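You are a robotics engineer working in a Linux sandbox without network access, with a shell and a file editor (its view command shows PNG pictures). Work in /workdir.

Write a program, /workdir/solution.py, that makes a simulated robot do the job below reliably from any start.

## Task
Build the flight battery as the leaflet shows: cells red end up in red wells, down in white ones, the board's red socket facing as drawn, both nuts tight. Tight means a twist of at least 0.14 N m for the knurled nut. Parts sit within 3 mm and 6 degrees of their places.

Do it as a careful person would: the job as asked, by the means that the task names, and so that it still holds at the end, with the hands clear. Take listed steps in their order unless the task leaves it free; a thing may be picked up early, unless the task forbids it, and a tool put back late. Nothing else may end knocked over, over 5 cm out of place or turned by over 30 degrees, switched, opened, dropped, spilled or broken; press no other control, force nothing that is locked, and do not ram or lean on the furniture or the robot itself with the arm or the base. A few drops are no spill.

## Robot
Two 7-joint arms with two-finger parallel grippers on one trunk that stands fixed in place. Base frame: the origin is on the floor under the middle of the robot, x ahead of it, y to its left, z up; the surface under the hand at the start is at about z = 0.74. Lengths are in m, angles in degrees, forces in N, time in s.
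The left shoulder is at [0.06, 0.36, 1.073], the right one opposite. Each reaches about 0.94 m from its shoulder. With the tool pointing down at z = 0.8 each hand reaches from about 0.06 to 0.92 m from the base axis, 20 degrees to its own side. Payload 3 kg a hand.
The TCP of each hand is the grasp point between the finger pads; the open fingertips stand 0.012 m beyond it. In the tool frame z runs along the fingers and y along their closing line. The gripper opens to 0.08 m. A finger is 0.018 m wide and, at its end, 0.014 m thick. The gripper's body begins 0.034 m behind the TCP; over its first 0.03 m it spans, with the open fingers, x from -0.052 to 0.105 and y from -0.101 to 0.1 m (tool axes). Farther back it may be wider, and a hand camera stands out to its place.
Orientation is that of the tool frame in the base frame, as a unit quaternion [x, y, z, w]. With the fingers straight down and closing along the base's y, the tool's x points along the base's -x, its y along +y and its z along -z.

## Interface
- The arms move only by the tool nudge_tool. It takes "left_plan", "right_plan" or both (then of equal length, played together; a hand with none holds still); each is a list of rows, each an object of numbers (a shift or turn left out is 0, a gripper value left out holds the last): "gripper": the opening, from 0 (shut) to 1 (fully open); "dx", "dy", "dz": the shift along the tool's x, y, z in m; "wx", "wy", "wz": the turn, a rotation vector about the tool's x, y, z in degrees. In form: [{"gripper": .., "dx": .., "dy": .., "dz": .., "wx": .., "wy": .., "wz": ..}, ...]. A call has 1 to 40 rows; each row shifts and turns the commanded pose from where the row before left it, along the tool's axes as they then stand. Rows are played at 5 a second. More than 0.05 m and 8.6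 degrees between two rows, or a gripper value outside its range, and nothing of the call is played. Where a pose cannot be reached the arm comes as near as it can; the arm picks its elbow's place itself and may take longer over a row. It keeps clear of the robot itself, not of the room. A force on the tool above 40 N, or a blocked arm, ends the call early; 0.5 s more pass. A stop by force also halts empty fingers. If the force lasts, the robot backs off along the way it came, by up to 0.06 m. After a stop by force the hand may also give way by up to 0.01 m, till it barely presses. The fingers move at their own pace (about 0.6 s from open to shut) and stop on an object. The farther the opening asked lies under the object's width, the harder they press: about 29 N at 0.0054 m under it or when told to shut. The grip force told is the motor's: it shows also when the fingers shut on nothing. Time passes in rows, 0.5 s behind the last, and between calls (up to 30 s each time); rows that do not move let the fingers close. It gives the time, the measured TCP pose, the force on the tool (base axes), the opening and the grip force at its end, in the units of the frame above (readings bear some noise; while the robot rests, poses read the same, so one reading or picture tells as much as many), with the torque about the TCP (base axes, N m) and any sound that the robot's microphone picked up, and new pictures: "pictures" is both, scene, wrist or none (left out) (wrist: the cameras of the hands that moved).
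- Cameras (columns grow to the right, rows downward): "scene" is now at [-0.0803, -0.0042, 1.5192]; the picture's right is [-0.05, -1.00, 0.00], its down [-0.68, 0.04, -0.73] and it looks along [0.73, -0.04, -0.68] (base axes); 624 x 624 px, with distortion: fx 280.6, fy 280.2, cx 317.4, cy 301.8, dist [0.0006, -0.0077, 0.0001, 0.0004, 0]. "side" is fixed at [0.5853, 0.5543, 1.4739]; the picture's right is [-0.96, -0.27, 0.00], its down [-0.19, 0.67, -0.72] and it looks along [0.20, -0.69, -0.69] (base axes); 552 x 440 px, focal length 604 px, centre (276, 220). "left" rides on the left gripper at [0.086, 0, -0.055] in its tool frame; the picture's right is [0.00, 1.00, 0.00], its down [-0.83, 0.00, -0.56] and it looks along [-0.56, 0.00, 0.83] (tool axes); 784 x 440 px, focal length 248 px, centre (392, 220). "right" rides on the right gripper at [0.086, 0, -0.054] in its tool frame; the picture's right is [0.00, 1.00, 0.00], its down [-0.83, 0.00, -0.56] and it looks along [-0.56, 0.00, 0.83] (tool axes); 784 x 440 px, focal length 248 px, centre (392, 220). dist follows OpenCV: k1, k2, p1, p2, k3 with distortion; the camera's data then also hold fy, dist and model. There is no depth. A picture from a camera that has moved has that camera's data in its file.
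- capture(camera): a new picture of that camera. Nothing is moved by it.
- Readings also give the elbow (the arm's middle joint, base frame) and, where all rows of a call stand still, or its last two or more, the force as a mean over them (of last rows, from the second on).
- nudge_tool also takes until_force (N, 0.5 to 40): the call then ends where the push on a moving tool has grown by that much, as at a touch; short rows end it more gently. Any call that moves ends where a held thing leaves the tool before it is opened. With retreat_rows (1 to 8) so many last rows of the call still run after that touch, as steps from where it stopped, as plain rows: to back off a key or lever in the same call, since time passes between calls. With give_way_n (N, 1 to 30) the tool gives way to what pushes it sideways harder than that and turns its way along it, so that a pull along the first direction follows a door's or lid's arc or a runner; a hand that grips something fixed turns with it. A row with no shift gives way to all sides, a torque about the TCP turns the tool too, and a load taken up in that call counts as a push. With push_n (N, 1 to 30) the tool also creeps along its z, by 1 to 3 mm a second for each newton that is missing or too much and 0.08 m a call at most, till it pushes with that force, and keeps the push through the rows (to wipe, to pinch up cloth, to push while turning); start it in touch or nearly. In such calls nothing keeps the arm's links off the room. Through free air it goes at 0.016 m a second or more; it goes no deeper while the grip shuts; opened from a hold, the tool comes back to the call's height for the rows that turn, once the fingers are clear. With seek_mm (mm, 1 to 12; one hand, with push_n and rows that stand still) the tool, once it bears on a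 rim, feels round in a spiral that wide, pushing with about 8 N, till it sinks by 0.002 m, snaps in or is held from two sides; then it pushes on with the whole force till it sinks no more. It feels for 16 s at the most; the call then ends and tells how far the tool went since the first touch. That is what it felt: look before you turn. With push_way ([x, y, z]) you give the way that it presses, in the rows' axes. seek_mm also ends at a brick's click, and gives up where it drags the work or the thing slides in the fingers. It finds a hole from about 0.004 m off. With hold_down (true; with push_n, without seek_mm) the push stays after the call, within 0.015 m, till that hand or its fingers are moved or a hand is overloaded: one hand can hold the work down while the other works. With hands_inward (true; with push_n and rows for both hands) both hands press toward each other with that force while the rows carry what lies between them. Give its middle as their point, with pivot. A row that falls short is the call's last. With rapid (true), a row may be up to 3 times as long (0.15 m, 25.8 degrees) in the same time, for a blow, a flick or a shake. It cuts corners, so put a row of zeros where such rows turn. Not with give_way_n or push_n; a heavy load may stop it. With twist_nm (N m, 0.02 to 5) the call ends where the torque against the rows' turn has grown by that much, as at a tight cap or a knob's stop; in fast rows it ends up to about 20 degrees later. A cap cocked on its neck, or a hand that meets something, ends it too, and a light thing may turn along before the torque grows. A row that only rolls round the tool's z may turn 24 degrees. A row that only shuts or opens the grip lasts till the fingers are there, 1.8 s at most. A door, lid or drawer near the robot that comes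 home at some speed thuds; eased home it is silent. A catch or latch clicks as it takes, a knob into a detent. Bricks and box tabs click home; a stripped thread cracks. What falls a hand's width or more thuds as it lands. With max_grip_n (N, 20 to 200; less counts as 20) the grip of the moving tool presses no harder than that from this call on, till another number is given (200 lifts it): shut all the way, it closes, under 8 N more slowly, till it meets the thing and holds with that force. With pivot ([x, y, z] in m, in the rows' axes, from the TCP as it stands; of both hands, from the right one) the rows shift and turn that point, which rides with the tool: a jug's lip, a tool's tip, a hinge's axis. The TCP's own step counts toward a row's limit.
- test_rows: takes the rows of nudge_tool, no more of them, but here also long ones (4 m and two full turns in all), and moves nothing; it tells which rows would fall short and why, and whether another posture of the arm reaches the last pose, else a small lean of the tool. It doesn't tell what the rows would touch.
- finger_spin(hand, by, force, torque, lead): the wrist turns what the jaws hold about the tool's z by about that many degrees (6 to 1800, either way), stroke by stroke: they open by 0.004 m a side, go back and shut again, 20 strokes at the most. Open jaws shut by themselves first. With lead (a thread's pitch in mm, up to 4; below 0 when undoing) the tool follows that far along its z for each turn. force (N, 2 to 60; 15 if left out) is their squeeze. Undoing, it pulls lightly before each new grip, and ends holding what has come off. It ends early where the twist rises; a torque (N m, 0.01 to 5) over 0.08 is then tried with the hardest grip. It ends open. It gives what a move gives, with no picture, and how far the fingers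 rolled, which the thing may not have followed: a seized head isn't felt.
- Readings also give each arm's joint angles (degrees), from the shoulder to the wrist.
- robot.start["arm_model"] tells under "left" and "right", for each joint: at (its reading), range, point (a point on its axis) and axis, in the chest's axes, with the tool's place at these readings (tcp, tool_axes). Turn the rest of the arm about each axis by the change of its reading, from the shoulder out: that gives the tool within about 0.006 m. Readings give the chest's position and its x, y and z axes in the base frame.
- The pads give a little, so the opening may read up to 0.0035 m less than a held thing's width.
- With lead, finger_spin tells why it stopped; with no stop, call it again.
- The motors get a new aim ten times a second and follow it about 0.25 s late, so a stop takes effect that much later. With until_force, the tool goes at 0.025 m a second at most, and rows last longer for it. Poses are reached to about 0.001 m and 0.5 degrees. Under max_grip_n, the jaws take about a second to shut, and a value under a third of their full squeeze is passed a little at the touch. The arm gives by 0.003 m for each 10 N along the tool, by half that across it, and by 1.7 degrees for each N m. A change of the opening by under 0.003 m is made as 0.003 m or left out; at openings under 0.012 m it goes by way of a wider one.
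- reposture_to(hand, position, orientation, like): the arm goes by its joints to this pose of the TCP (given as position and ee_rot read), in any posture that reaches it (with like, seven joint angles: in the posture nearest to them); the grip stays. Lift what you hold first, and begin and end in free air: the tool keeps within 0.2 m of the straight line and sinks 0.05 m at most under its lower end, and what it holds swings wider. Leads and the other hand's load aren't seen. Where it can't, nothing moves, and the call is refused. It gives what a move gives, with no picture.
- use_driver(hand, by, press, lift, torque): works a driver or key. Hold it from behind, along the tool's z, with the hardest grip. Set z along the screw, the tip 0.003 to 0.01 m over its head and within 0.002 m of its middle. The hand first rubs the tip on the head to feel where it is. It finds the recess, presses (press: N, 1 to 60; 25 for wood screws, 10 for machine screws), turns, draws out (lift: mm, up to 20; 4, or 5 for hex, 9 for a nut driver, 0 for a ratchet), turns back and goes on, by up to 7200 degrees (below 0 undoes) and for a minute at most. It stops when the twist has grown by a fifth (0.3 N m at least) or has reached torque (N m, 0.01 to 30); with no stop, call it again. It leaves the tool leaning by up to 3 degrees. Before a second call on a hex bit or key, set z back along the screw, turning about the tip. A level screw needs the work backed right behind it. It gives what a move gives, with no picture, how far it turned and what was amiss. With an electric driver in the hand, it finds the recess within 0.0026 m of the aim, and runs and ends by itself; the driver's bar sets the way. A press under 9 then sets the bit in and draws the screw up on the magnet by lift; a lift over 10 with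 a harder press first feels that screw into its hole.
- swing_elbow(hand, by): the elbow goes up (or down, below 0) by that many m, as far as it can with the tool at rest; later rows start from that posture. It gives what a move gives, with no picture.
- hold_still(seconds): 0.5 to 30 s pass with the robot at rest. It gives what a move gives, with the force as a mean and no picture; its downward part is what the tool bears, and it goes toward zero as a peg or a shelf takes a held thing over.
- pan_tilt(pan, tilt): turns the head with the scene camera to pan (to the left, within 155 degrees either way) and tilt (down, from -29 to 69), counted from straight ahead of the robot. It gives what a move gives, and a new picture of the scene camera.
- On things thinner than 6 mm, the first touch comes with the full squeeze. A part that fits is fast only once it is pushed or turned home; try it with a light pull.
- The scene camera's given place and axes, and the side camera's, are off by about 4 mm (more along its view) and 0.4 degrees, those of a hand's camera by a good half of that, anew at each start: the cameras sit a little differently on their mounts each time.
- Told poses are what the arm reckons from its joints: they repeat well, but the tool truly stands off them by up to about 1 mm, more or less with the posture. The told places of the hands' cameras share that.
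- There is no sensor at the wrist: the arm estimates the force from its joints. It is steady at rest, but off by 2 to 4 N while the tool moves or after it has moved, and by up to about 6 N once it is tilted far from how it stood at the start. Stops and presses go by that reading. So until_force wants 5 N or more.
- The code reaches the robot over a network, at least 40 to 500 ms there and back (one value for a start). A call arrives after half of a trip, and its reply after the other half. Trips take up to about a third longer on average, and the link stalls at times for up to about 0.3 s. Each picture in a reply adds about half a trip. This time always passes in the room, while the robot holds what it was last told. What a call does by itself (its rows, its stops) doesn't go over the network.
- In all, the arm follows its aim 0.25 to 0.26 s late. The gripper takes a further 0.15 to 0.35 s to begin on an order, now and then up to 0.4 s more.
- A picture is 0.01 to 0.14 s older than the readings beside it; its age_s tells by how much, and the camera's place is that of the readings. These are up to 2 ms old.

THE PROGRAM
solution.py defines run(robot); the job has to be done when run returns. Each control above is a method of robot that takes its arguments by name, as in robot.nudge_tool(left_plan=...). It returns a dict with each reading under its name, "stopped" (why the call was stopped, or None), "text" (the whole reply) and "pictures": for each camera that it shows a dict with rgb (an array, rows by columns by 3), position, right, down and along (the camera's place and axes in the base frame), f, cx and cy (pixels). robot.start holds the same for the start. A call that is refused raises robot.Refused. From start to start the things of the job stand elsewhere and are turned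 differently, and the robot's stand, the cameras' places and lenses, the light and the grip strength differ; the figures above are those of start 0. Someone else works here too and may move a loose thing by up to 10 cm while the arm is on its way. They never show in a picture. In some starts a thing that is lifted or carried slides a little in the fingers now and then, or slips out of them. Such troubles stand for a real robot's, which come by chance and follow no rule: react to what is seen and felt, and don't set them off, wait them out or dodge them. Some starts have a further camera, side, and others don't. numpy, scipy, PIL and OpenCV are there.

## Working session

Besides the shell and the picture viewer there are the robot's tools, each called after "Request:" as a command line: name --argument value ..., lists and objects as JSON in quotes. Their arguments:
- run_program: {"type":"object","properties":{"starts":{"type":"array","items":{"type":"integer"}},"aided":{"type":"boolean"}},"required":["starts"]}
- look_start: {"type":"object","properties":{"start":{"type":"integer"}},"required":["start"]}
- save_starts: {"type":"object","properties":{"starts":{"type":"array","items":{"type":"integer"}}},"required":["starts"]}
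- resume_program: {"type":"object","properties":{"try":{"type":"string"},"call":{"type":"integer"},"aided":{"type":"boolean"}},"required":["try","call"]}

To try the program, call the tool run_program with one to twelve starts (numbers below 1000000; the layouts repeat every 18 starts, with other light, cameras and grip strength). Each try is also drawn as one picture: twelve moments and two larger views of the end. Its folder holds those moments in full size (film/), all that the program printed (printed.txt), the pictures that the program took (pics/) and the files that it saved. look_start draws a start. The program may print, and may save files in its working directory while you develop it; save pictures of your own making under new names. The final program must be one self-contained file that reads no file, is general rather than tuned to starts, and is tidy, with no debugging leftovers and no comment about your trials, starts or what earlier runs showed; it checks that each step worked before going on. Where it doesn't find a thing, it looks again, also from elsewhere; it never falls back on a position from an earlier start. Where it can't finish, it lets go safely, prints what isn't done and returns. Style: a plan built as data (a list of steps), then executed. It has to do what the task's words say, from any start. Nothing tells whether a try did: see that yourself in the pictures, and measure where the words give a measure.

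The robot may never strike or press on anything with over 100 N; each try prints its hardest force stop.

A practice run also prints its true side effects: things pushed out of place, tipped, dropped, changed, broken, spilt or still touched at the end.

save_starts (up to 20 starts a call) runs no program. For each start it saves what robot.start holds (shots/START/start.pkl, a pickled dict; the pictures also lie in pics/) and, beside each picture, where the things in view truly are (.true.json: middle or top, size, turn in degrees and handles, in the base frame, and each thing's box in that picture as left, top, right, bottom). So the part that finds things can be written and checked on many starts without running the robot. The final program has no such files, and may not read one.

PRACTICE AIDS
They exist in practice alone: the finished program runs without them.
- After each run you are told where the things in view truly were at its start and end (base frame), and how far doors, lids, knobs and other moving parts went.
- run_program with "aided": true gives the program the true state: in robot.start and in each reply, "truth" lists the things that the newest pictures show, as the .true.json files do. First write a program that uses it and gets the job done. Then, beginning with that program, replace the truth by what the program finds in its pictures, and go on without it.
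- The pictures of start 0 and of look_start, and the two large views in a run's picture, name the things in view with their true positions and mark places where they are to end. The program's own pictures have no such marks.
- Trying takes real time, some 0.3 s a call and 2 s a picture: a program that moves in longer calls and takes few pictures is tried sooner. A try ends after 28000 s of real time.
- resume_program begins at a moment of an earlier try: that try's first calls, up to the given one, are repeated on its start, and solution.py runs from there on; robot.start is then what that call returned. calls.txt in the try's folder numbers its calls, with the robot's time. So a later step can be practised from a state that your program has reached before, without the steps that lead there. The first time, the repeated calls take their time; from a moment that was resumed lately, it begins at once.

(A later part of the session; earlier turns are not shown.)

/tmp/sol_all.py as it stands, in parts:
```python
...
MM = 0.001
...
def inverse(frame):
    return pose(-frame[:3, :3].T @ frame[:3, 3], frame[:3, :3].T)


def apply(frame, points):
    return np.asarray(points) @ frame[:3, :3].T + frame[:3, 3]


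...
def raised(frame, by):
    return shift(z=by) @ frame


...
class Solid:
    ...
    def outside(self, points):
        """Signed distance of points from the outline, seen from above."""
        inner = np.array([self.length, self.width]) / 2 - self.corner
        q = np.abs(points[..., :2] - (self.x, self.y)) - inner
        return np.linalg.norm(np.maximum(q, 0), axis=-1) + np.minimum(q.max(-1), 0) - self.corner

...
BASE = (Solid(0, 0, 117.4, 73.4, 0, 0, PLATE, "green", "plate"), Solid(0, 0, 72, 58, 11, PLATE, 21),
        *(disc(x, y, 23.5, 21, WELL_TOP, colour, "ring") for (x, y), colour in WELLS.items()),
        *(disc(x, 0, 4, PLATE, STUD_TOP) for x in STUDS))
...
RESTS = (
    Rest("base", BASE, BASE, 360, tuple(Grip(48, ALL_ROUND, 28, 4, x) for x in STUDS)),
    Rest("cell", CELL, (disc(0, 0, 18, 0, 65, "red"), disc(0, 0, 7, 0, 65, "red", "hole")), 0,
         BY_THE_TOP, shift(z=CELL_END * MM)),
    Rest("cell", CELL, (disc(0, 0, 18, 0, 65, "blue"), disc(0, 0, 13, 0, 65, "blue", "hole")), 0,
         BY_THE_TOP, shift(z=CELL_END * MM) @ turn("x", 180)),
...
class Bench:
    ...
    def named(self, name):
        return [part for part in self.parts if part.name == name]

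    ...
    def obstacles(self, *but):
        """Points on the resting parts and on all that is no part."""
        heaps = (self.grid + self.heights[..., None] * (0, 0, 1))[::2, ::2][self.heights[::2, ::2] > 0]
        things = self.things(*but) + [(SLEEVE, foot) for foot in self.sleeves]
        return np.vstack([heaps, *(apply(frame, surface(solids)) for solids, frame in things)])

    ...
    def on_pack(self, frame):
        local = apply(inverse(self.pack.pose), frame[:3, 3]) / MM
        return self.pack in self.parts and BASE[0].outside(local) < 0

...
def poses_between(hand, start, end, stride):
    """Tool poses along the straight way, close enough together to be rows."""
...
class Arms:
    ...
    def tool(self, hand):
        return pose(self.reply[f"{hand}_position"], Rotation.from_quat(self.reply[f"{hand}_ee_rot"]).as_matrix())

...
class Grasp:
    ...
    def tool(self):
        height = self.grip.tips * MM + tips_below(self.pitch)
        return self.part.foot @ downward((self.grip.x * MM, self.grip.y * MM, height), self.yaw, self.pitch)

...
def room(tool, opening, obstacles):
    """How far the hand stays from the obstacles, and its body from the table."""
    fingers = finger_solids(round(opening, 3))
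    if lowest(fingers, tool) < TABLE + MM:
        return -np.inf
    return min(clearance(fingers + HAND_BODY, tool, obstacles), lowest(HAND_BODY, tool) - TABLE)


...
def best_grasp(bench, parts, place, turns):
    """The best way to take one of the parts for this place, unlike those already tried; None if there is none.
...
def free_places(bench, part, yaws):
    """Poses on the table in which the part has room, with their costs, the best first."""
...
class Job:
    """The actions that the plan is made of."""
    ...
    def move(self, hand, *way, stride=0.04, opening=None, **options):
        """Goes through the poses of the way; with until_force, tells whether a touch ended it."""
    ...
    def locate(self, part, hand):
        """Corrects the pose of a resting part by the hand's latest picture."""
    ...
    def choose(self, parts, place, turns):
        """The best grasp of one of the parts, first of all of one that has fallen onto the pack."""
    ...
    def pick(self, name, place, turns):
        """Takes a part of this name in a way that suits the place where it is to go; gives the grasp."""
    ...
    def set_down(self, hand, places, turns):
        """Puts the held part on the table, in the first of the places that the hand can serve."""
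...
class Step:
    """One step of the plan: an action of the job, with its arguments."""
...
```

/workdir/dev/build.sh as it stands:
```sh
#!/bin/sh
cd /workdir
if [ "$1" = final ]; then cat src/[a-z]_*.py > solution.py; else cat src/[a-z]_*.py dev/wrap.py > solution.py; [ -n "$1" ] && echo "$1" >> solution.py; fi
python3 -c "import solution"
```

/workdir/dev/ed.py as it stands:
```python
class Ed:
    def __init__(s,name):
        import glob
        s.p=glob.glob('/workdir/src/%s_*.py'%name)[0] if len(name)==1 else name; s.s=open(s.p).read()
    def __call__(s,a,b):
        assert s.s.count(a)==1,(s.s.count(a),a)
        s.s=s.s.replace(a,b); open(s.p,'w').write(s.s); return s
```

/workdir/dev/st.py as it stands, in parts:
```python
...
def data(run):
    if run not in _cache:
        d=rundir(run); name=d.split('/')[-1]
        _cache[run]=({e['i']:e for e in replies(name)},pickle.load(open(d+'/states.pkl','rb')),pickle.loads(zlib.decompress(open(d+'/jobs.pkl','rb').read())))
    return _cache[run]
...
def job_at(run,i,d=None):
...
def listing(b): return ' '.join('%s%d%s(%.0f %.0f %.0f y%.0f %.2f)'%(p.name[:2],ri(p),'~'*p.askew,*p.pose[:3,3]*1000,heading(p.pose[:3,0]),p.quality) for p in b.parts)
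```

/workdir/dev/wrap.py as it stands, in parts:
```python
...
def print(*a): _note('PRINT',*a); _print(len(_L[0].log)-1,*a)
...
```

```bash
cd /workdir/dev; python3 - <<'E'
from ed import Ed
d=Ed('d')
d('''    def on_pack(self, frame):
        local = apply(inverse(self.pack.pose), frame[:3, 3]) / MM
        return self.pack in self.parts and BASE[0].outside(local) < 0
''','''    def on_pack(self, frame, margin=0.0):
        """Whether a place is over the pack's plate, or within the margin around it."""
        local = apply(inverse(self.pack.pose), frame[:3, 3]) / MM
        return self.pack in self.parts and BASE[0].outside(local) * MM < margin
''')
f=Ed('f')
f('''HANDOVER = 50 ''','''ELBOW_ROOM = 0.045          # how far from the built pack a part has to lie to be taken without brushing it
HANDOVER = 50 ''')
g=Ed('g')
g('''    def pick(self, name, place, turns):
        """Takes a part of this name in a way that suits the place where it is to go; gives the grasp."""
        grasp = self.choose(self.bench.named(name), place, turns)
''','''    def pick(self, parts, place, turns):
        """Takes one of the parts in a way that suits the place where it is to go; gives the grasp."""
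        grasp = self.choose(parts, place, turns)
''')
g('''    def put_aside(self, hand):''','''    def relocate(self, part, places):
        """Takes a resting part to one of the places, and looks whether it has got there."""
        hand = self.pick([part], places[0], (0, 180)).hand
        self.set_down(hand, places, (0, 180))
        self.move(hand, raised(self.arms.tool(hand), 0.02), look=True)
        self.locate(part, hand)

    def put_aside(self, hand):''')
g('''            hand = self.pick("base", spot, (0, 180)).hand
            self.set_down(hand, [spot], (0, 180))
            self.move(hand, raised(self.arms.tool(hand), 0.02), look=True)
            self.locate(base, hand)
''','''            self.relocate(base, [spot])

    def make_room(self):
        """Moves the parts that go on last away from the base, where they lie too near it."""
        bench = self.bench
        for part in bench.named("spacer") + bench.named("board") + bench.named("nut"):
            if part.rest in RESTS and bench.on_pack(part.pose, ELBOW_ROOM):
                places = [place for _, place in free_places(bench, part, (90,))]
                if places := [place for place in places if not bench.on_pack(place, ELBOW_ROOM + 0.015)]:
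                    self.relocate(part, places[:60])
''')
g('''self.pick(seat.name, self.bench''','''self.pick(self.bench.named(seat.name), self.bench''')
Ed('h')('''    Step("set up the base", Job.set_up_base),
''','''    Step("set up the base", Job.set_up_base),
    Step("make room around the base", Job.make_room),
''')
E
awk 'length>115 {print FILENAME": "FNR": "length}' ../src/*.py
cat > t75.py <<'E'
from st import *
for run in ('051_start154','037_start136','034_start118','033_start11'):
    R,S,J=data(run); d=[x for x in J if x['step']==2][0]; j=job_at(run,d['i']); b=j.bench
    print(run,listing(b),b.edges,b.normals.round(2).tolist())
    for part in b.named('nut'):
        if b.on_pack(part.pose,ELBOW_ROOM):
            P=[(c,p) for c,p in free_places(b,part,(90,)) if not b.on_pack(p,ELBOW_ROOM+0.015)]
            print([(round(c,1),(p[:2,3]*1000).round()) for c,p in P[:4]])
            g=best_grasp(b,[part],P[0][1],(0,180)); o=b.obstacles(part)
            print(g.hand,g.yaw,g.pitch,min(room(T,0.034,o) for T in poses_between(g.hand,g.poised,g.tool,0.008)))
E
python3 t75.py
```

```text
051_start154 ce1(584 283 777 y-0 0.84) ce1(796 227 777 y0 0.77) ce1(760 249 777 y-0 0.75) ce1(782 285 777 y-0 0.74) ce2(724 271 777 y-0 0.73) ce2(818 263 777 y-0 0.60) sp4(762 -37 740 y158 0.83) bo5(647 -198 740 y172 0.90) nu6(631 -31 740 y-0 1.00) nu6(651 165 740 y-0 1.00) ba0(690 88 740 y-60 0.88) [ 1.12  0.42 -0.53  0.23] [[1.0, 0.05], [-0.05, 1.0], [-1.0, -0.05], [0.05, -1.0]]
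[(np.float64(2.0), array([675., -90.])), (np.float64(2.1), array([660., -90.])), (np.float64(2.1), array([ 630., -105.])), (np.float64(2.2), array([675., -75.]))]
left 330 -8 0.004142247555872109
037_start136 ce1(585 288 777 y-0 0.82) ce1(795 229 777 y0 0.76) ce1(781 287 777 y-0 0.76) ce1(758 250 777 y-0 0.75) ce2(723 273 777 y0 0.74) ce2(818 266 777 y-0 0.68) sp4(761 -39 740 y158 0.85) bo5(644 -198 740 y172 0.92) nu6(632 -31 740 y-0 1.00) nu6(651 166 740 y0 1.00) ba0(675 45 740 y-120 0.94) [ 1.12  0.42 -0.53  0.23] [[1.0, 0.05], [-0.05, 1.0], [-1.0, -0.05], [0.05, -1.0]]
[(np.float64(1.5), array([630., -75.])), (np.float64(1.7), array([645., -75.])), (np.float64(1.8), array([630., -90.])), (np.float64(1.8), array([645., -90.]))]
left 240 16 0.010293709011088786
034_start118 ce1(585 287 777 y0 0.82) ce1(758 251 777 y-0 0.72) ce1(780 287 777 y0 0.72) ce1(795 229 777 y-0 0.71) ce2(723 273 777 y-0 0.67) ce2(817 266 777 y-0 0.60) sp4(763 -37 740 y159 0.85) bo5(648 -197 740 y172 0.87) nu6(631 -32 740 y0 1.00) nu6(649 167 740 y-0 1.00) ba0(675 46 740 y-120 0.83) [ 1.13  0.42 -0.53  0.23] [[1.0, 0.06], [-0.06, 1.0], [-1.0, -0.06], [0.06, -1.0]]
[(np.float64(1.5), array([630., -75.])), (np.float64(1.7), array([645., -75.])), (np.float64(1.8), array([630., -90.])), (np.float64(1.8), array([645., -90.]))]
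left 240 16 0.010912040011973162
033_start11 ba0(633 111 740 y-131 0.98) ce1(787 211 777 y0 0.82) ce2(787 169 777 y-0 0.73) ce1(828 168 777 y-0 0.67) ce1(829 211 777 y0 0.67) ce1(870 168 777 y0 0.65) ce2(871 210 777 y0 0.53) sp4(813 -78 740 y166 0.86) bo5(695 -37 740 y-89 0.94) nu6(628 7 740 y0 1.00) nu6(633 -93 740 y0 1.00) [ 1.12  0.46 -0.54  0.17] [[1.0, -0.01], [0.01, 1.0], [-1.0, 0.01], [-0.01, -1.0]]
[(np.float64(2.1), array([630., -30.])), (np.float64(2.4), array([630., -45.])), (np.float64(2.8), array([615., -30.])), (np.float64(3.3), array([630., -60.]))]
right 105 0 0.013457257110281824
```

```bash
cd /workdir/dev; ./build.sh
```

```text
(no output)
```

Request:
run_program --starts '[172,190,173,161,162,163,164,165,166,167,168,169]'

```text
start 172: the program ran to its end; ended at 772 s after 356 calls; force stops 0; side effects: none; picture: runs/052_start172/film.png
truly, at the start (base frame, m): pack base middle [0.783, 0.12, 0.78], turned -75.0 degrees; flight cell middle [0.587, 0.289, 0.772], turned -53.0 degrees; flight cell middle [0.723, 0.272, 0.776], turned -71.0 degrees; flight cell middle [0.78, 0.286, 0.776], turned -21.0 degrees; flight cell middle [0.759, 0.25, 0.776], turned 29.0 degrees; flight cell middle [0.816, 0.265, 0.776], turned 79.0 degrees; flight cell middle [0.795, 0.229, 0.776], turned 129.0 degrees; cell spacer middle [0.763, -0.038, 0.746], turned -22.0 degrees; contact board middle [0.647, -0.198, 0.748], turned 172.0 degrees; knurled nut middle [0.632, -0.031, 0.746], turned -101.0 degrees; knurled nut middle [0.651, 0.166, 0.746], turned -7.0 degrees; cell holder middle [0.77, 0.268, 0.748], turned -121.0 degrees
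truly, at the end (base frame, m): pack base middle [0.671, 0.044, 0.78], turned -121.0 degrees; flight cell middle [0.668, 0.074, 0.777], turned -110.0 degrees; flight cell middle [0.698, 0.056, 0.777], turned -131.0 degrees; flight cell middle [0.674, 0.015, 0.777], turned 31.0 degrees; flight cell middle [0.644, 0.032, 0.777], turned -107.0 degrees; flight cell middle [0.656, 0.053, 0.777], turned 4.0 degrees; flight cell middle [0.686, 0.035, 0.777], turned 85.0 degrees; cell spacer middle [0.671, 0.044, 0.805], turned -120.0 degrees; contact board middle [0.67, 0.044, 0.82], turned -120.0 degrees; knurled nut middle [0.647, 0.003, 0.819], turned -113.0 degrees; knurled nut middle [0.695, 0.085, 0.82], turned -112.0 degrees; timer cover middle [0.725, -0.5, 0.78], turned -90.0 degrees; receiver middle [0.72, -0.325, 0.767], turned -90.0 degrees; card holder middle [0.72, -0.325, 0.747], turned -90.0 degrees; cell holder middle [0.77, 0.268, 0.748], turned -121.0 degrees; lap timer leaflet middle [1.014, -0.5, 0.873], turned -90.0 degrees
57 cell red end up in the well at (0, 17.5): the cell slipped out of the left hand
356 The flight battery is built.

start 190: the program ran to its end; ended at 825 s after 350 calls; force stops 0; side effects: none; picture: runs/052_start190/film.png
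truly, at the start (base frame, m): pack base middle [0.783, 0.12, 0.78], turned -75.0 degrees; flight cell middle [0.587, 0.289, 0.772], turned -53.0 degrees; flight cell middle [0.723, 0.272, 0.776], turned -71.0 degrees; flight cell middle [0.78, 0.286, 0.776], turned -21.0 degrees; flight cell middle [0.759, 0.25, 0.776], turned 29.0 degrees; flight cell middle [0.816, 0.265, 0.776], turned 79.0 degrees; flight cell middle [0.795, 0.229, 0.776], turned 129.0 degrees; cell spacer middle [0.763, -0.038, 0.746], turned -22.0 degrees; contact board middle [0.647, -0.198, 0.748], turned 172.0 degrees; knurled nut middle [0.632, -0.031, 0.746], turned -101.0 degrees; knurled nut middle [0.651, 0.166, 0.746], turned -7.0 degrees; receiver middle [0.72, -0.325, 0.767], turned -90.0 degrees; card holder middle [0.72, -0.325, 0.747], turned -90.0 degrees; cell holder middle [0.77, 0.268, 0.748], turned -121.0 degrees; timer cover middle [0.725, -0.5, 0.78], turned -90.0 degrees
truly, at the end (base frame, m): pack base middle [0.736, 0.079, 0.78], turned -73.0 degrees; flight cell middle [0.713, 0.097, 0.777], turned -67.0 degrees; flight cell middle [0.719, 0.074, 0.777], turned -99.0 degrees; flight cell middle [0.726, 0.051, 0.777], turned -109.0 degrees; flight cell middle [0.753, 0.084, 0.777], turned 2.0 degrees; flight cell middle [0.746, 0.107, 0.777], turned -9.0 degrees; flight cell middle [0.76, 0.061, 0.777], turned -97.0 degrees; cell spacer middle [0.736, 0.079, 0.805], turned -73.0 degrees; contact board middle [0.736, 0.079, 0.82], turned -73.0 degrees; knurled nut middle [0.75, 0.033, 0.819], turned -154.0 degrees; knurled nut middle [0.722, 0.125, 0.82], turned -70.0 degrees; timer cover middle [0.725, -0.5, 0.78], turned -90.0 degrees; receiver middle [0.72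, -0.325, 0.767], turned -90.0 degrees; card holder middle [0.72, -0.325, 0.747], turned -90.0 degrees; cell holder middle [0.77, 0.268, 0.748], turned -121.0 degrees; lap timer leaflet middle [1.014, -0.5, 0.873], turned -90.0 degrees
90 cell red end down in the well at (24, 17.5): the right hand can't put the cell in as it holds it
350 The flight battery is built.

start 173: the program ran to its end; ended at 718 s after 348 calls; force stops 0; side effects: none; picture: runs/052_start173/film.png
truly, at the start (base frame, m): 
truly, at the end (base frame, m): pack base middle [0.628, 0.134, 0.78], turned -84.0 degrees; flight cell middle [0.608, 0.155, 0.777], turned -129.0 degrees; flight cell middle [0.611, 0.132, 0.777], turned -63.0 degrees; flight cell middle [0.613, 0.108, 0.777], turned -28.0 degrees; flight cell middle [0.645, 0.135, 0.777], turned -7.0 degrees; flight cell middle [0.643, 0.16, 0.777], turned 85.0 degrees; flight cell middle [0.648, 0.112, 0.777], turned -73.0 degrees; cell spacer middle [0.628, 0.134, 0.805], turned -83.0 degrees; contact board middle [0.628, 0.133, 0.82], turned -83.0 degrees; knurled nut middle [0.623, 0.181, 0.82], turned -139.0 degrees; knurled nut middle [0.633, 0.086, 0.819], turned -101.0 degrees; timer cover middle [0.725, -0.5, 0.78], turned -90.0 degrees; receiver middle [0.72, -0.325, 0.767], turned -90.0 degrees; card holder middle [0.72, -0.325, 0.747], turned -90.0 degrees; lap timer leaflet middle [1.014, -0.5, 0.873], turned -90.0 degrees
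348 The flight battery is built.

start 161: the program ran to its end; ended at 839 s after 361 calls; force stops 0; side effects: none; picture: runs/052_start161/film.png
truly, at the start (base frame, m): pack base middle [0.81, 0.132, 0.78], turned -87.0 degrees; flight cell middle [0.612, 0.29, 0.772], turned -128.0 degrees; flight cell middle [0.759, 0.314, 0.776], turned -45.0 degrees; flight cell middle [0.804, 0.353, 0.776], turned 5.0 degrees; flight cell middle [0.801, 0.311, 0.776], turned 55.0 degrees; flight cell middle [0.846, 0.349, 0.776], turned 105.0 degrees; flight cell middle [0.842, 0.307, 0.776], turned 155.0 degrees; cell spacer middle [0.639, 0.172, 0.746], turned -104.0 degrees; contact board middle [0.653, -0.016, 0.748], turned -90.0 degrees; knurled nut middle [0.681, -0.175, 0.746], turned -77.0 degrees; knurled nut middle [0.653, -0.216, 0.746], turned -175.0 degrees; receiver middle [0.72, -0.325, 0.767], turned -90.0 degrees; card holder middle [0.72, -0.325, 0.747], turned -90.0 degrees; timer cover middle [0.725, -0.5, 0.78], turned -90.0 degrees; cell holder middle [0.802, 0.332, 0.748], turned -95.0 degrees
truly, at the end (base frame, m): pack base middle [0.76, -0.006, 0.78], turned -87.0 degrees; flight cell middle [0.741, 0.017, 0.777], turned -170.0 degrees; flight cell middle [0.743, -0.007, 0.777], turned -87.0 degrees; flight cell middle [0.744, -0.031, 0.777], turned -36.0 degrees; flight cell middle [0.778, -0.005, 0.777], turned -5.0 degrees; flight cell middle [0.776, 0.019, 0.777], turned 81.0 degrees; flight cell middle [0.779, -0.029, 0.777], turned -100.0 degrees; cell spacer middle [0.761, -0.006, 0.805], turned -87.0 degrees; contact board middle [0.76, -0.006, 0.82], turned -87.0 degrees; knurled nut middle [0.763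, -0.054, 0.819], turned -143.0 degrees; knurled nut middle [0.758, 0.041, 0.82], turned 72.0 degrees; timer cover middle [0.725, -0.5, 0.78], turned -90.0 degrees; receiver middle [0.72, -0.325, 0.767], turned -90.0 degrees; card holder middle [0.72, -0.325, 0.747], turned -90.0 degrees; cell holder middle [0.802, 0.332, 0.748], turned -95.0 degrees; lap timer leaflet middle [1.014, -0.5, 0.873], turned -90.0 degrees
85 cell red end down in the well at (24, 17.5): the right hand can't put the cell in as it holds it
178 screw nut 2 on: the fingers missed the nut
361 The flight battery is built.

start 162: the program ran to its end; ended at 815 s after 362 calls; force stops 0; side effects: none; picture: runs/052_start162/film.png
truly, at the start (base frame, m): 
truly, at the end (base frame, m): pack base middle [0.629, 0.207, 0.78], turned 95.0 degrees; flight cell middle [0.649, 0.185, 0.777], turned -50.0 degrees; flight cell middle [0.647, 0.209, 0.777], turned -27.0 degrees; flight cell middle [0.644, 0.233, 0.777], turned 55.0 degrees; flight cell middle [0.612, 0.206, 0.777], turned 122.0 degrees; flight cell middle [0.614, 0.182, 0.777], turned 108.0 degrees; flight cell middle [0.61, 0.23, 0.777], turned 168.0 degrees; cell spacer middle [0.629, 0.207, 0.805], turned -84.0 degrees; contact board middle [0.629, 0.207, 0.82], turned 95.0 degrees; knurled nut middle [0.634, 0.16, 0.82], turned -86.0 degrees; knurled nut middle [0.625, 0.255, 0.819], turned 176.0 degrees; receiver middle [0.72, -0.425, 0.767], turned -90.0 degrees; timer cover middle [0.725, -0.6, 0.78], turned -90.0 degrees; card holder middle [0.72, -0.425, 0.747], turned -90.0 degrees
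33 cell red end up in the well at (24, -17.5): the cell slipped out of the left hand
101 cell red end down in the well at (24, 17.5): the right hand can't put the cell in as it holds it
362 The flight battery is built.

start 163: the program ran to its end; ended at 729 s after 344 calls; force stops 0; side effects: none; picture: runs/052_start163/film.png
truly, at the start (base frame, m): pack base middle [0.584, -0.148, 0.78], turned -87.0 degrees; flight cell middle [0.592, 0.131, 0.772], turned -107.0 degrees; flight cell middle [0.727, 0.078, 0.776], turned -35.0 degrees; flight cell middle [0.765, 0.123, 0.776], turned 15.0 degrees; flight cell middle [0.769, 0.081, 0.776], turned 65.0 degrees; flight cell middle [0.807, 0.127, 0.776], turned 115.0 degrees; flight cell middle [0.81, 0.085, 0.776], turned 165.0 degrees; cell spacer middle [0.817, -0.363, 0.746], turned -118.0 degrees; contact board middle [0.754, -0.176, 0.748], turned -100.0 degrees; knurled nut middle [0.673, -0.404, 0.746], turned -98.0 degrees; knurled nut middle [0.651, -0.14, 0.746], turned -93.0 degrees; cell holder middle [0.767, 0.102, 0.748], turned -85.0 degrees; receiver middle [0.72, -0.525, 0.767], turned -90.0 degrees; card holder middle [0.72, -0.525, 0.747], turned -90.0 degrees
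truly, at the end (base frame, m): pack base middle [0.634, 0.001, 0.78], turned -90.0 degrees; flight cell middle [0.616, 0.025, 0.777], turned -121.0 degrees; flight cell middle [0.616, 0.001, 0.777], turned -65.0 degrees; flight cell middle [0.617, -0.023, 0.777], turned -29.0 degrees; flight cell middle [0.651, 0.001, 0.777], turned 4.0 degrees; flight cell middle [0.651, 0.025, 0.777], turned 71.0 degrees; flight cell middle [0.652, -0.023, 0.777], turned -60.0 degrees; cell spacer middle [0.634, 0.001, 0.805], turned -89.0 degrees; contact board middle [0.634, 0.001, 0.82], turned -89.0 degrees; knurled nut middle [0.634, -0.047, 0.819], turned -165.0 degrees; knurled nut middle [0.634, 0.049, 0.82], turned -122.0 degrees; receiver middle [0.72, -0.525, 0.767], turned -90.0 degrees; card holder middle [0.72, -0.525, 0.747], turned -90.0 degrees; timer cover middle [0.725, -0.7, 0.78], turned -90.0 degrees
78 cell red end down in the well at (24, 17.5): the cell slipped out of the left hand
344 The flight battery is built.

start 164: the program ran to its end; ended at 731 s after 325 calls; force stops 0; side effects: none; picture: runs/052_start164/film.png
truly, at the start (base frame, m): pack base middle [0.631, -0.038, 0.78], turned 138.0 degrees; flight cell middle [0.752, 0.134, 0.776], turned -69.0 degrees; flight cell middle [0.767, 0.095, 0.776], turned -19.0 degrees; flight cell middle [0.791, 0.15, 0.776], turned 31.0 degrees; flight cell middle [0.806, 0.11, 0.776], turned 81.0 degrees; flight cell middle [0.83, 0.165, 0.776], turned 131.0 degrees; flight cell middle [0.846, 0.126, 0.776], turned -179.0 degrees; cell spacer middle [0.797, -0.016, 0.746], turned -96.0 degrees; contact board middle [0.737, -0.311, 0.748], turned 10.0 degrees; knurled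 nut middle [0.631, -0.238, 0.746], turned -96.0 degrees; knurled nut middle [0.579, -0.236, 0.746], turned -33.0 degrees; cell holder middle [0.799, 0.13, 0.748], turned -69.0 degrees; receiver middle [0.72, -0.525, 0.767], turned -90.0 degrees; card holder middle [0.72, -0.525, 0.747], turned -90.0 degrees
truly, at the end (base frame, m): pack base middle [0.627, -0.005, 0.78], turned 92.0 degrees; flight cell middle [0.645, -0.028, 0.777], turned -35.0 degrees; flight cell middle [0.645, -0.005, 0.777], turned -50.0 degrees; flight cell middle [0.644, 0.019, 0.777], turned -28.0 degrees; flight cell middle [0.61, -0.006, 0.777], turned 8.0 degrees; flight cell middle [0.611, -0.03, 0.777], turned 88.0 degrees; flight cell middle [0.609, 0.018, 0.777], turned -89.0 degrees; cell spacer middle [0.627, -0.005, 0.805], turned -88.0 degrees; contact board middle [0.627, -0.006, 0.82], turned 92.0 degrees; knurled nut middle [0.626, 0.043, 0.819], turned -141.0 degrees; knurled nut middle [0.629, -0.053, 0.82], turned -63.0 degrees; receiver middle [0.72, -0.525, 0.767], turned -90.0 degrees; card holder middle [0.72, -0.525, 0.747], turned -90.0 degrees; timer cover middle [0.725, -0.7, 0.78], turned -90.0 degrees
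325 The flight battery is built.

start 165: the program ran to its end; ended at 680 s after 325 calls; force stops 0; side effects: none; picture: runs/052_start165/film.png
truly, at the start (base frame, m): pack base middle [0.787, -0.146, 0.78], turned 11.0 degrees; flight cell middle [0.559, 0.038, 0.772], turned 50.0 degrees; flight cell middle [0.744, 0.13, 0.776], turned -53.0 degrees; flight cell middle [0.795, 0.161, 0.776], turned -3.0 degrees; flight cell middle [0.785, 0.121, 0.776], turned 47.0 degrees; flight cell middle [0.835, 0.152, 0.776], turned 97.0 degrees; flight cell middle [0.826, 0.111, 0.776], turned 147.0 degrees; cell spacer middle [0.813, -0.314, 0.746], turned 125.0 degrees; contact board middle [0.734, 0.022, 0.748], turned -169.0 degrees; knurled nut middle [0.617, -0.196, 0.746], turned -105.0 degrees; knurled nut middle [0.66, -0.261, 0.746], turned 164.0 degrees; cell holder middle [0.79, 0.141, 0.748], turned -103.0 degrees
truly, at the end (base frame, m): pack base middle [0.708, -0.12, 0.78], turned 104.0 degrees; flight cell middle [0.73, -0.139, 0.777], turned 64.0 degrees; flight cell middle [0.725, -0.116, 0.777], turned -68.0 degrees; flight cell middle [0.719, -0.093, 0.777], turned -20.0 degrees; flight cell middle [0.691, -0.125, 0.777], turned 16.0 degrees; flight cell middle [0.697, -0.148, 0.777], turned 81.0 degrees; flight cell middle [0.685, -0.101, 0.777], turned -53.0 degrees; cell spacer middle [0.708, -0.12, 0.805], turned 105.0 degrees; contact board middle [0.707, -0.12, 0.82], turned 104.0 degrees; knurled nut middle [0.72, -0.167, 0.82], turned -112.0 degrees; knurled nut middle [0.696, -0.074, 0.819], turned 89.0 degrees; receiver middle [0.72, -0.525, 0.767], turned -90.0 degrees; card holder middle [0.72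, -0.525, 0.747], turned -90.0 degrees; timer cover middle [0.725, -0.7, 0.78], turned -90.0 degrees
325 The flight battery is built.

start 166: the program ran to its end; ended at 717 s after 326 calls; force stops 0; side effects: none; picture: runs/052_start166/film.png
truly, at the start (base frame, m): pack base middle [0.644, 0.171, 0.78], turned 28.0 degrees; flight cell middle [0.667, 0.014, 0.776], turned -107.0 degrees; flight cell middle [0.655, -0.027, 0.776], turned -57.0 degrees; flight cell middle [0.707, 0.001, 0.776], turned -7.0 degrees; flight cell middle [0.695, -0.039, 0.776], turned 43.0 degrees; flight cell middle [0.747, -0.011, 0.776], turned 93.0 degrees; flight cell middle [0.735, -0.051, 0.776], turned 143.0 degrees; cell spacer middle [0.725, -0.193, 0.746], turned -104.0 degrees; contact board middle [0.681, -0.38, 0.748], turned 21.0 degrees; knurled nut middle [0.627, -0.192, 0.746], turned -16.0 degrees; knurled nut middle [0.619, -0.288, 0.746], turned -63.0 degrees; cell holder middle [0.701, -0.019, 0.748], turned -107.0 degrees; flight battery leaflet middle [0.942, 0.019, 0.873], turned -92.0 degrees; receiver middle [0.72, -0.525, 0.767], turned -90.0 degrees; card holder middle [0.72, -0.525, 0.747], turned -90.0 degrees
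truly, at the end (base frame, m): pack base middle [0.619, 0.133, 0.78], turned 96.0 degrees; flight cell middle [0.639, 0.111, 0.777], turned -130.0 degrees; flight cell middle [0.637, 0.135, 0.777], turned -65.0 degrees; flight cell middle [0.634, 0.159, 0.777], turned 61.0 degrees; flight cell middle [0.602, 0.131, 0.777], turned 20.0 degrees; flight cell middle [0.604, 0.107, 0.777], turned 115.0 degrees; flight cell middle [0.599, 0.154, 0.777], turned -157.0 degrees; cell spacer middle [0.619, 0.132, 0.805], turned -83.0 degrees; contact board middle [0.619, 0.133, 0.82], turned 97.0 degrees; knurled nut middle [0.624, 0.085, 0.82], turned -32.0 degrees; knurled nut middle [0.614, 0.18, 0.819], turned -114.0 degrees; receiver middle [0.72, -0.525, 0.767], turned -90.0 degrees; card holder middle [0.72, -0.525, 0.747], turned -90.0 degrees; timer cover middle [0.725, -0.7, 0.78], turned -90.0 degrees
326 The flight battery is built.

start 167: the program ran to its end; ended at 904 s after 364 calls; force stops 0; side effects: none; picture: runs/052_start167/film.png
truly, at the start (base frame, m): pack base middle [0.814, 0.15, 0.78], turned 12.0 degrees; flight cell middle [0.758, 0.33, 0.776], turned -78.0 degrees; flight cell middle [0.767, 0.289, 0.776], turned -28.0 degrees; flight cell middle [0.799, 0.339, 0.776], turned 22.0 degrees; flight cell middle [0.808, 0.298, 0.776], turned 72.0 degrees; flight cell middle [0.84, 0.347, 0.776], turned 122.0 degrees; flight cell middle [0.849, 0.306, 0.776], turned 172.0 degrees; cell spacer middle [0.606, 0.167, 0.746], turned 178.0 degrees; contact board middle [0.716, -0.091, 0.748], turned -92.0 degrees; knurled nut middle [0.616, -0.022, 0.746], turned -167.0 degrees; knurled nut middle [0.709, -0.003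, 0.746], turned 145.0 degrees; receiver middle [0.72, -0.325, 0.767], turned -90.0 degrees; card holder middle [0.72, -0.325, 0.747], turned -90.0 degrees; timer cover middle [0.725, -0.5, 0.78], turned -90.0 degrees; cell holder middle [0.804, 0.318, 0.748], turned -78.0 degrees
truly, at the end (base frame, m): pack base middle [0.721, 0.122, 0.78], turned 92.0 degrees; flight cell middle [0.739, 0.099, 0.777], turned -137.0 degrees; flight cell middle [0.738, 0.123, 0.777], turned -71.0 degrees; flight cell middle [0.737, 0.147, 0.777], turned 55.0 degrees; flight cell middle [0.704, 0.121, 0.777], turned 13.0 degrees; flight cell middle [0.704, 0.097, 0.777], turned 80.0 degrees; flight cell middle [0.703, 0.145, 0.777], turned -171.0 degrees; cell spacer middle [0.721, 0.122, 0.805], turned 92.0 degrees; contact board middle [0.721, 0.122, 0.82], turned 92.0 degrees; knurled nut middle [0.719, 0.17, 0.819], turned 115.0 degrees; knurled nut middle [0.722, 0.074, 0.82], turned 50.0 degrees; timer cover middle [0.725, -0.5, 0.78], turned -90.0 degrees; receiver middle [0.72, -0.325, 0.767], turned -90.0 degrees; card holder middle [0.72, -0.325, 0.747], turned -90.0 degrees; cell holder middle [0.804, 0.318, 0.748], turned -78.0 degrees; lap timer leaflet middle [1.014, -0.5, 0.873], turned -90.0 degrees
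79 cell red end down in the well at (24, 17.5): the cell slipped out of the left hand
105 cell red end down in the well at (24, 17.5): the right hand can't put the cell in as it holds it
364 The flight battery is built.

start 168: the program ran to its end; ended at 775 s after 337 calls; force stops 0; side effects: none; picture: runs/052_start168/film.png
truly, at the start (base frame, m): 
truly, at the end (base frame, m): pack base middle [0.703, -0.034, 0.78], turned 98.0 degrees; flight cell middle [0.724, -0.055, 0.777], turned -132.0 degrees; flight cell middle [0.721, -0.032, 0.777], turned -68.0 degrees; flight cell middle [0.683, -0.013, 0.777], turned 33.0 degrees; flight cell middle [0.717, -0.008, 0.777], turned 19.0 degrees; flight cell middle [0.69, -0.061, 0.777], turned 69.0 degrees; flight cell middle [0.686, -0.037, 0.777], turned 132.0 degrees; cell spacer middle [0.703, -0.035, 0.805], turned -81.0 degrees; contact board middle [0.703, -0.035, 0.82], turned 99.0 degrees; knurled nut middle [0.71, -0.082, 0.82], turned -88.0 degrees; knurled nut middle [0.696, 0.013, 0.819], turned 115.0 degrees; receiver middle [0.72, -0.425, 0.767], turned -90.0 degrees; timer cover middle [0.725, -0.6, 0.78], turned -90.0 degrees; card holder middle [0.72, -0.425, 0.747], turned -90.0 degrees; cell holder middle [0.681, 0.202, 0.748], turned -95.0 degrees
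337 The flight battery is built.

start 169: the program ran to its end; ended at 716 s after 326 calls; force stops 0; side effects: none; picture: runs/052_start169/film.png
truly, at the start (base frame, m): 
truly, at the end (base frame, m): pack base middle [0.722, 0.002, 0.78], turned -103.0 degrees; flight cell middle [0.71, 0.03, 0.777], turned -151.0 degrees; flight cell middle [0.744, 0.022, 0.777], turned -101.0 degrees; flight cell middle [0.739, -0.002, 0.777], turned -52.0 degrees; flight cell middle [0.733, -0.025, 0.777], turned -55.0 degrees; flight cell middle [0.705, 0.006, 0.777], turned 78.0 degrees; flight cell middle [0.699, -0.017, 0.777], turned -172.0 degrees; cell spacer middle [0.722, 0.002, 0.805], turned 77.0 degrees; contact board middle [0.722, 0.002, 0.82], turned -103.0 degrees; knurled nut middle [0.733, 0.049, 0.82], turned 24.0 degrees; knurled nut middle [0.711, -0.045, 0.819], turned 27.0 degrees; receiver middle [0.72, -0.475, 0.767], turned -90.0 degrees; card holder middle [0.72, -0.475, 0.747], turned -90.0 degrees; timer cover middle [0.725, -0.65, 0.78], turned -90.0 degrees; cell holder middle [0.655, 0.157, 0.748], turned -78.0 degrees
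326 The flight battery is built.
```

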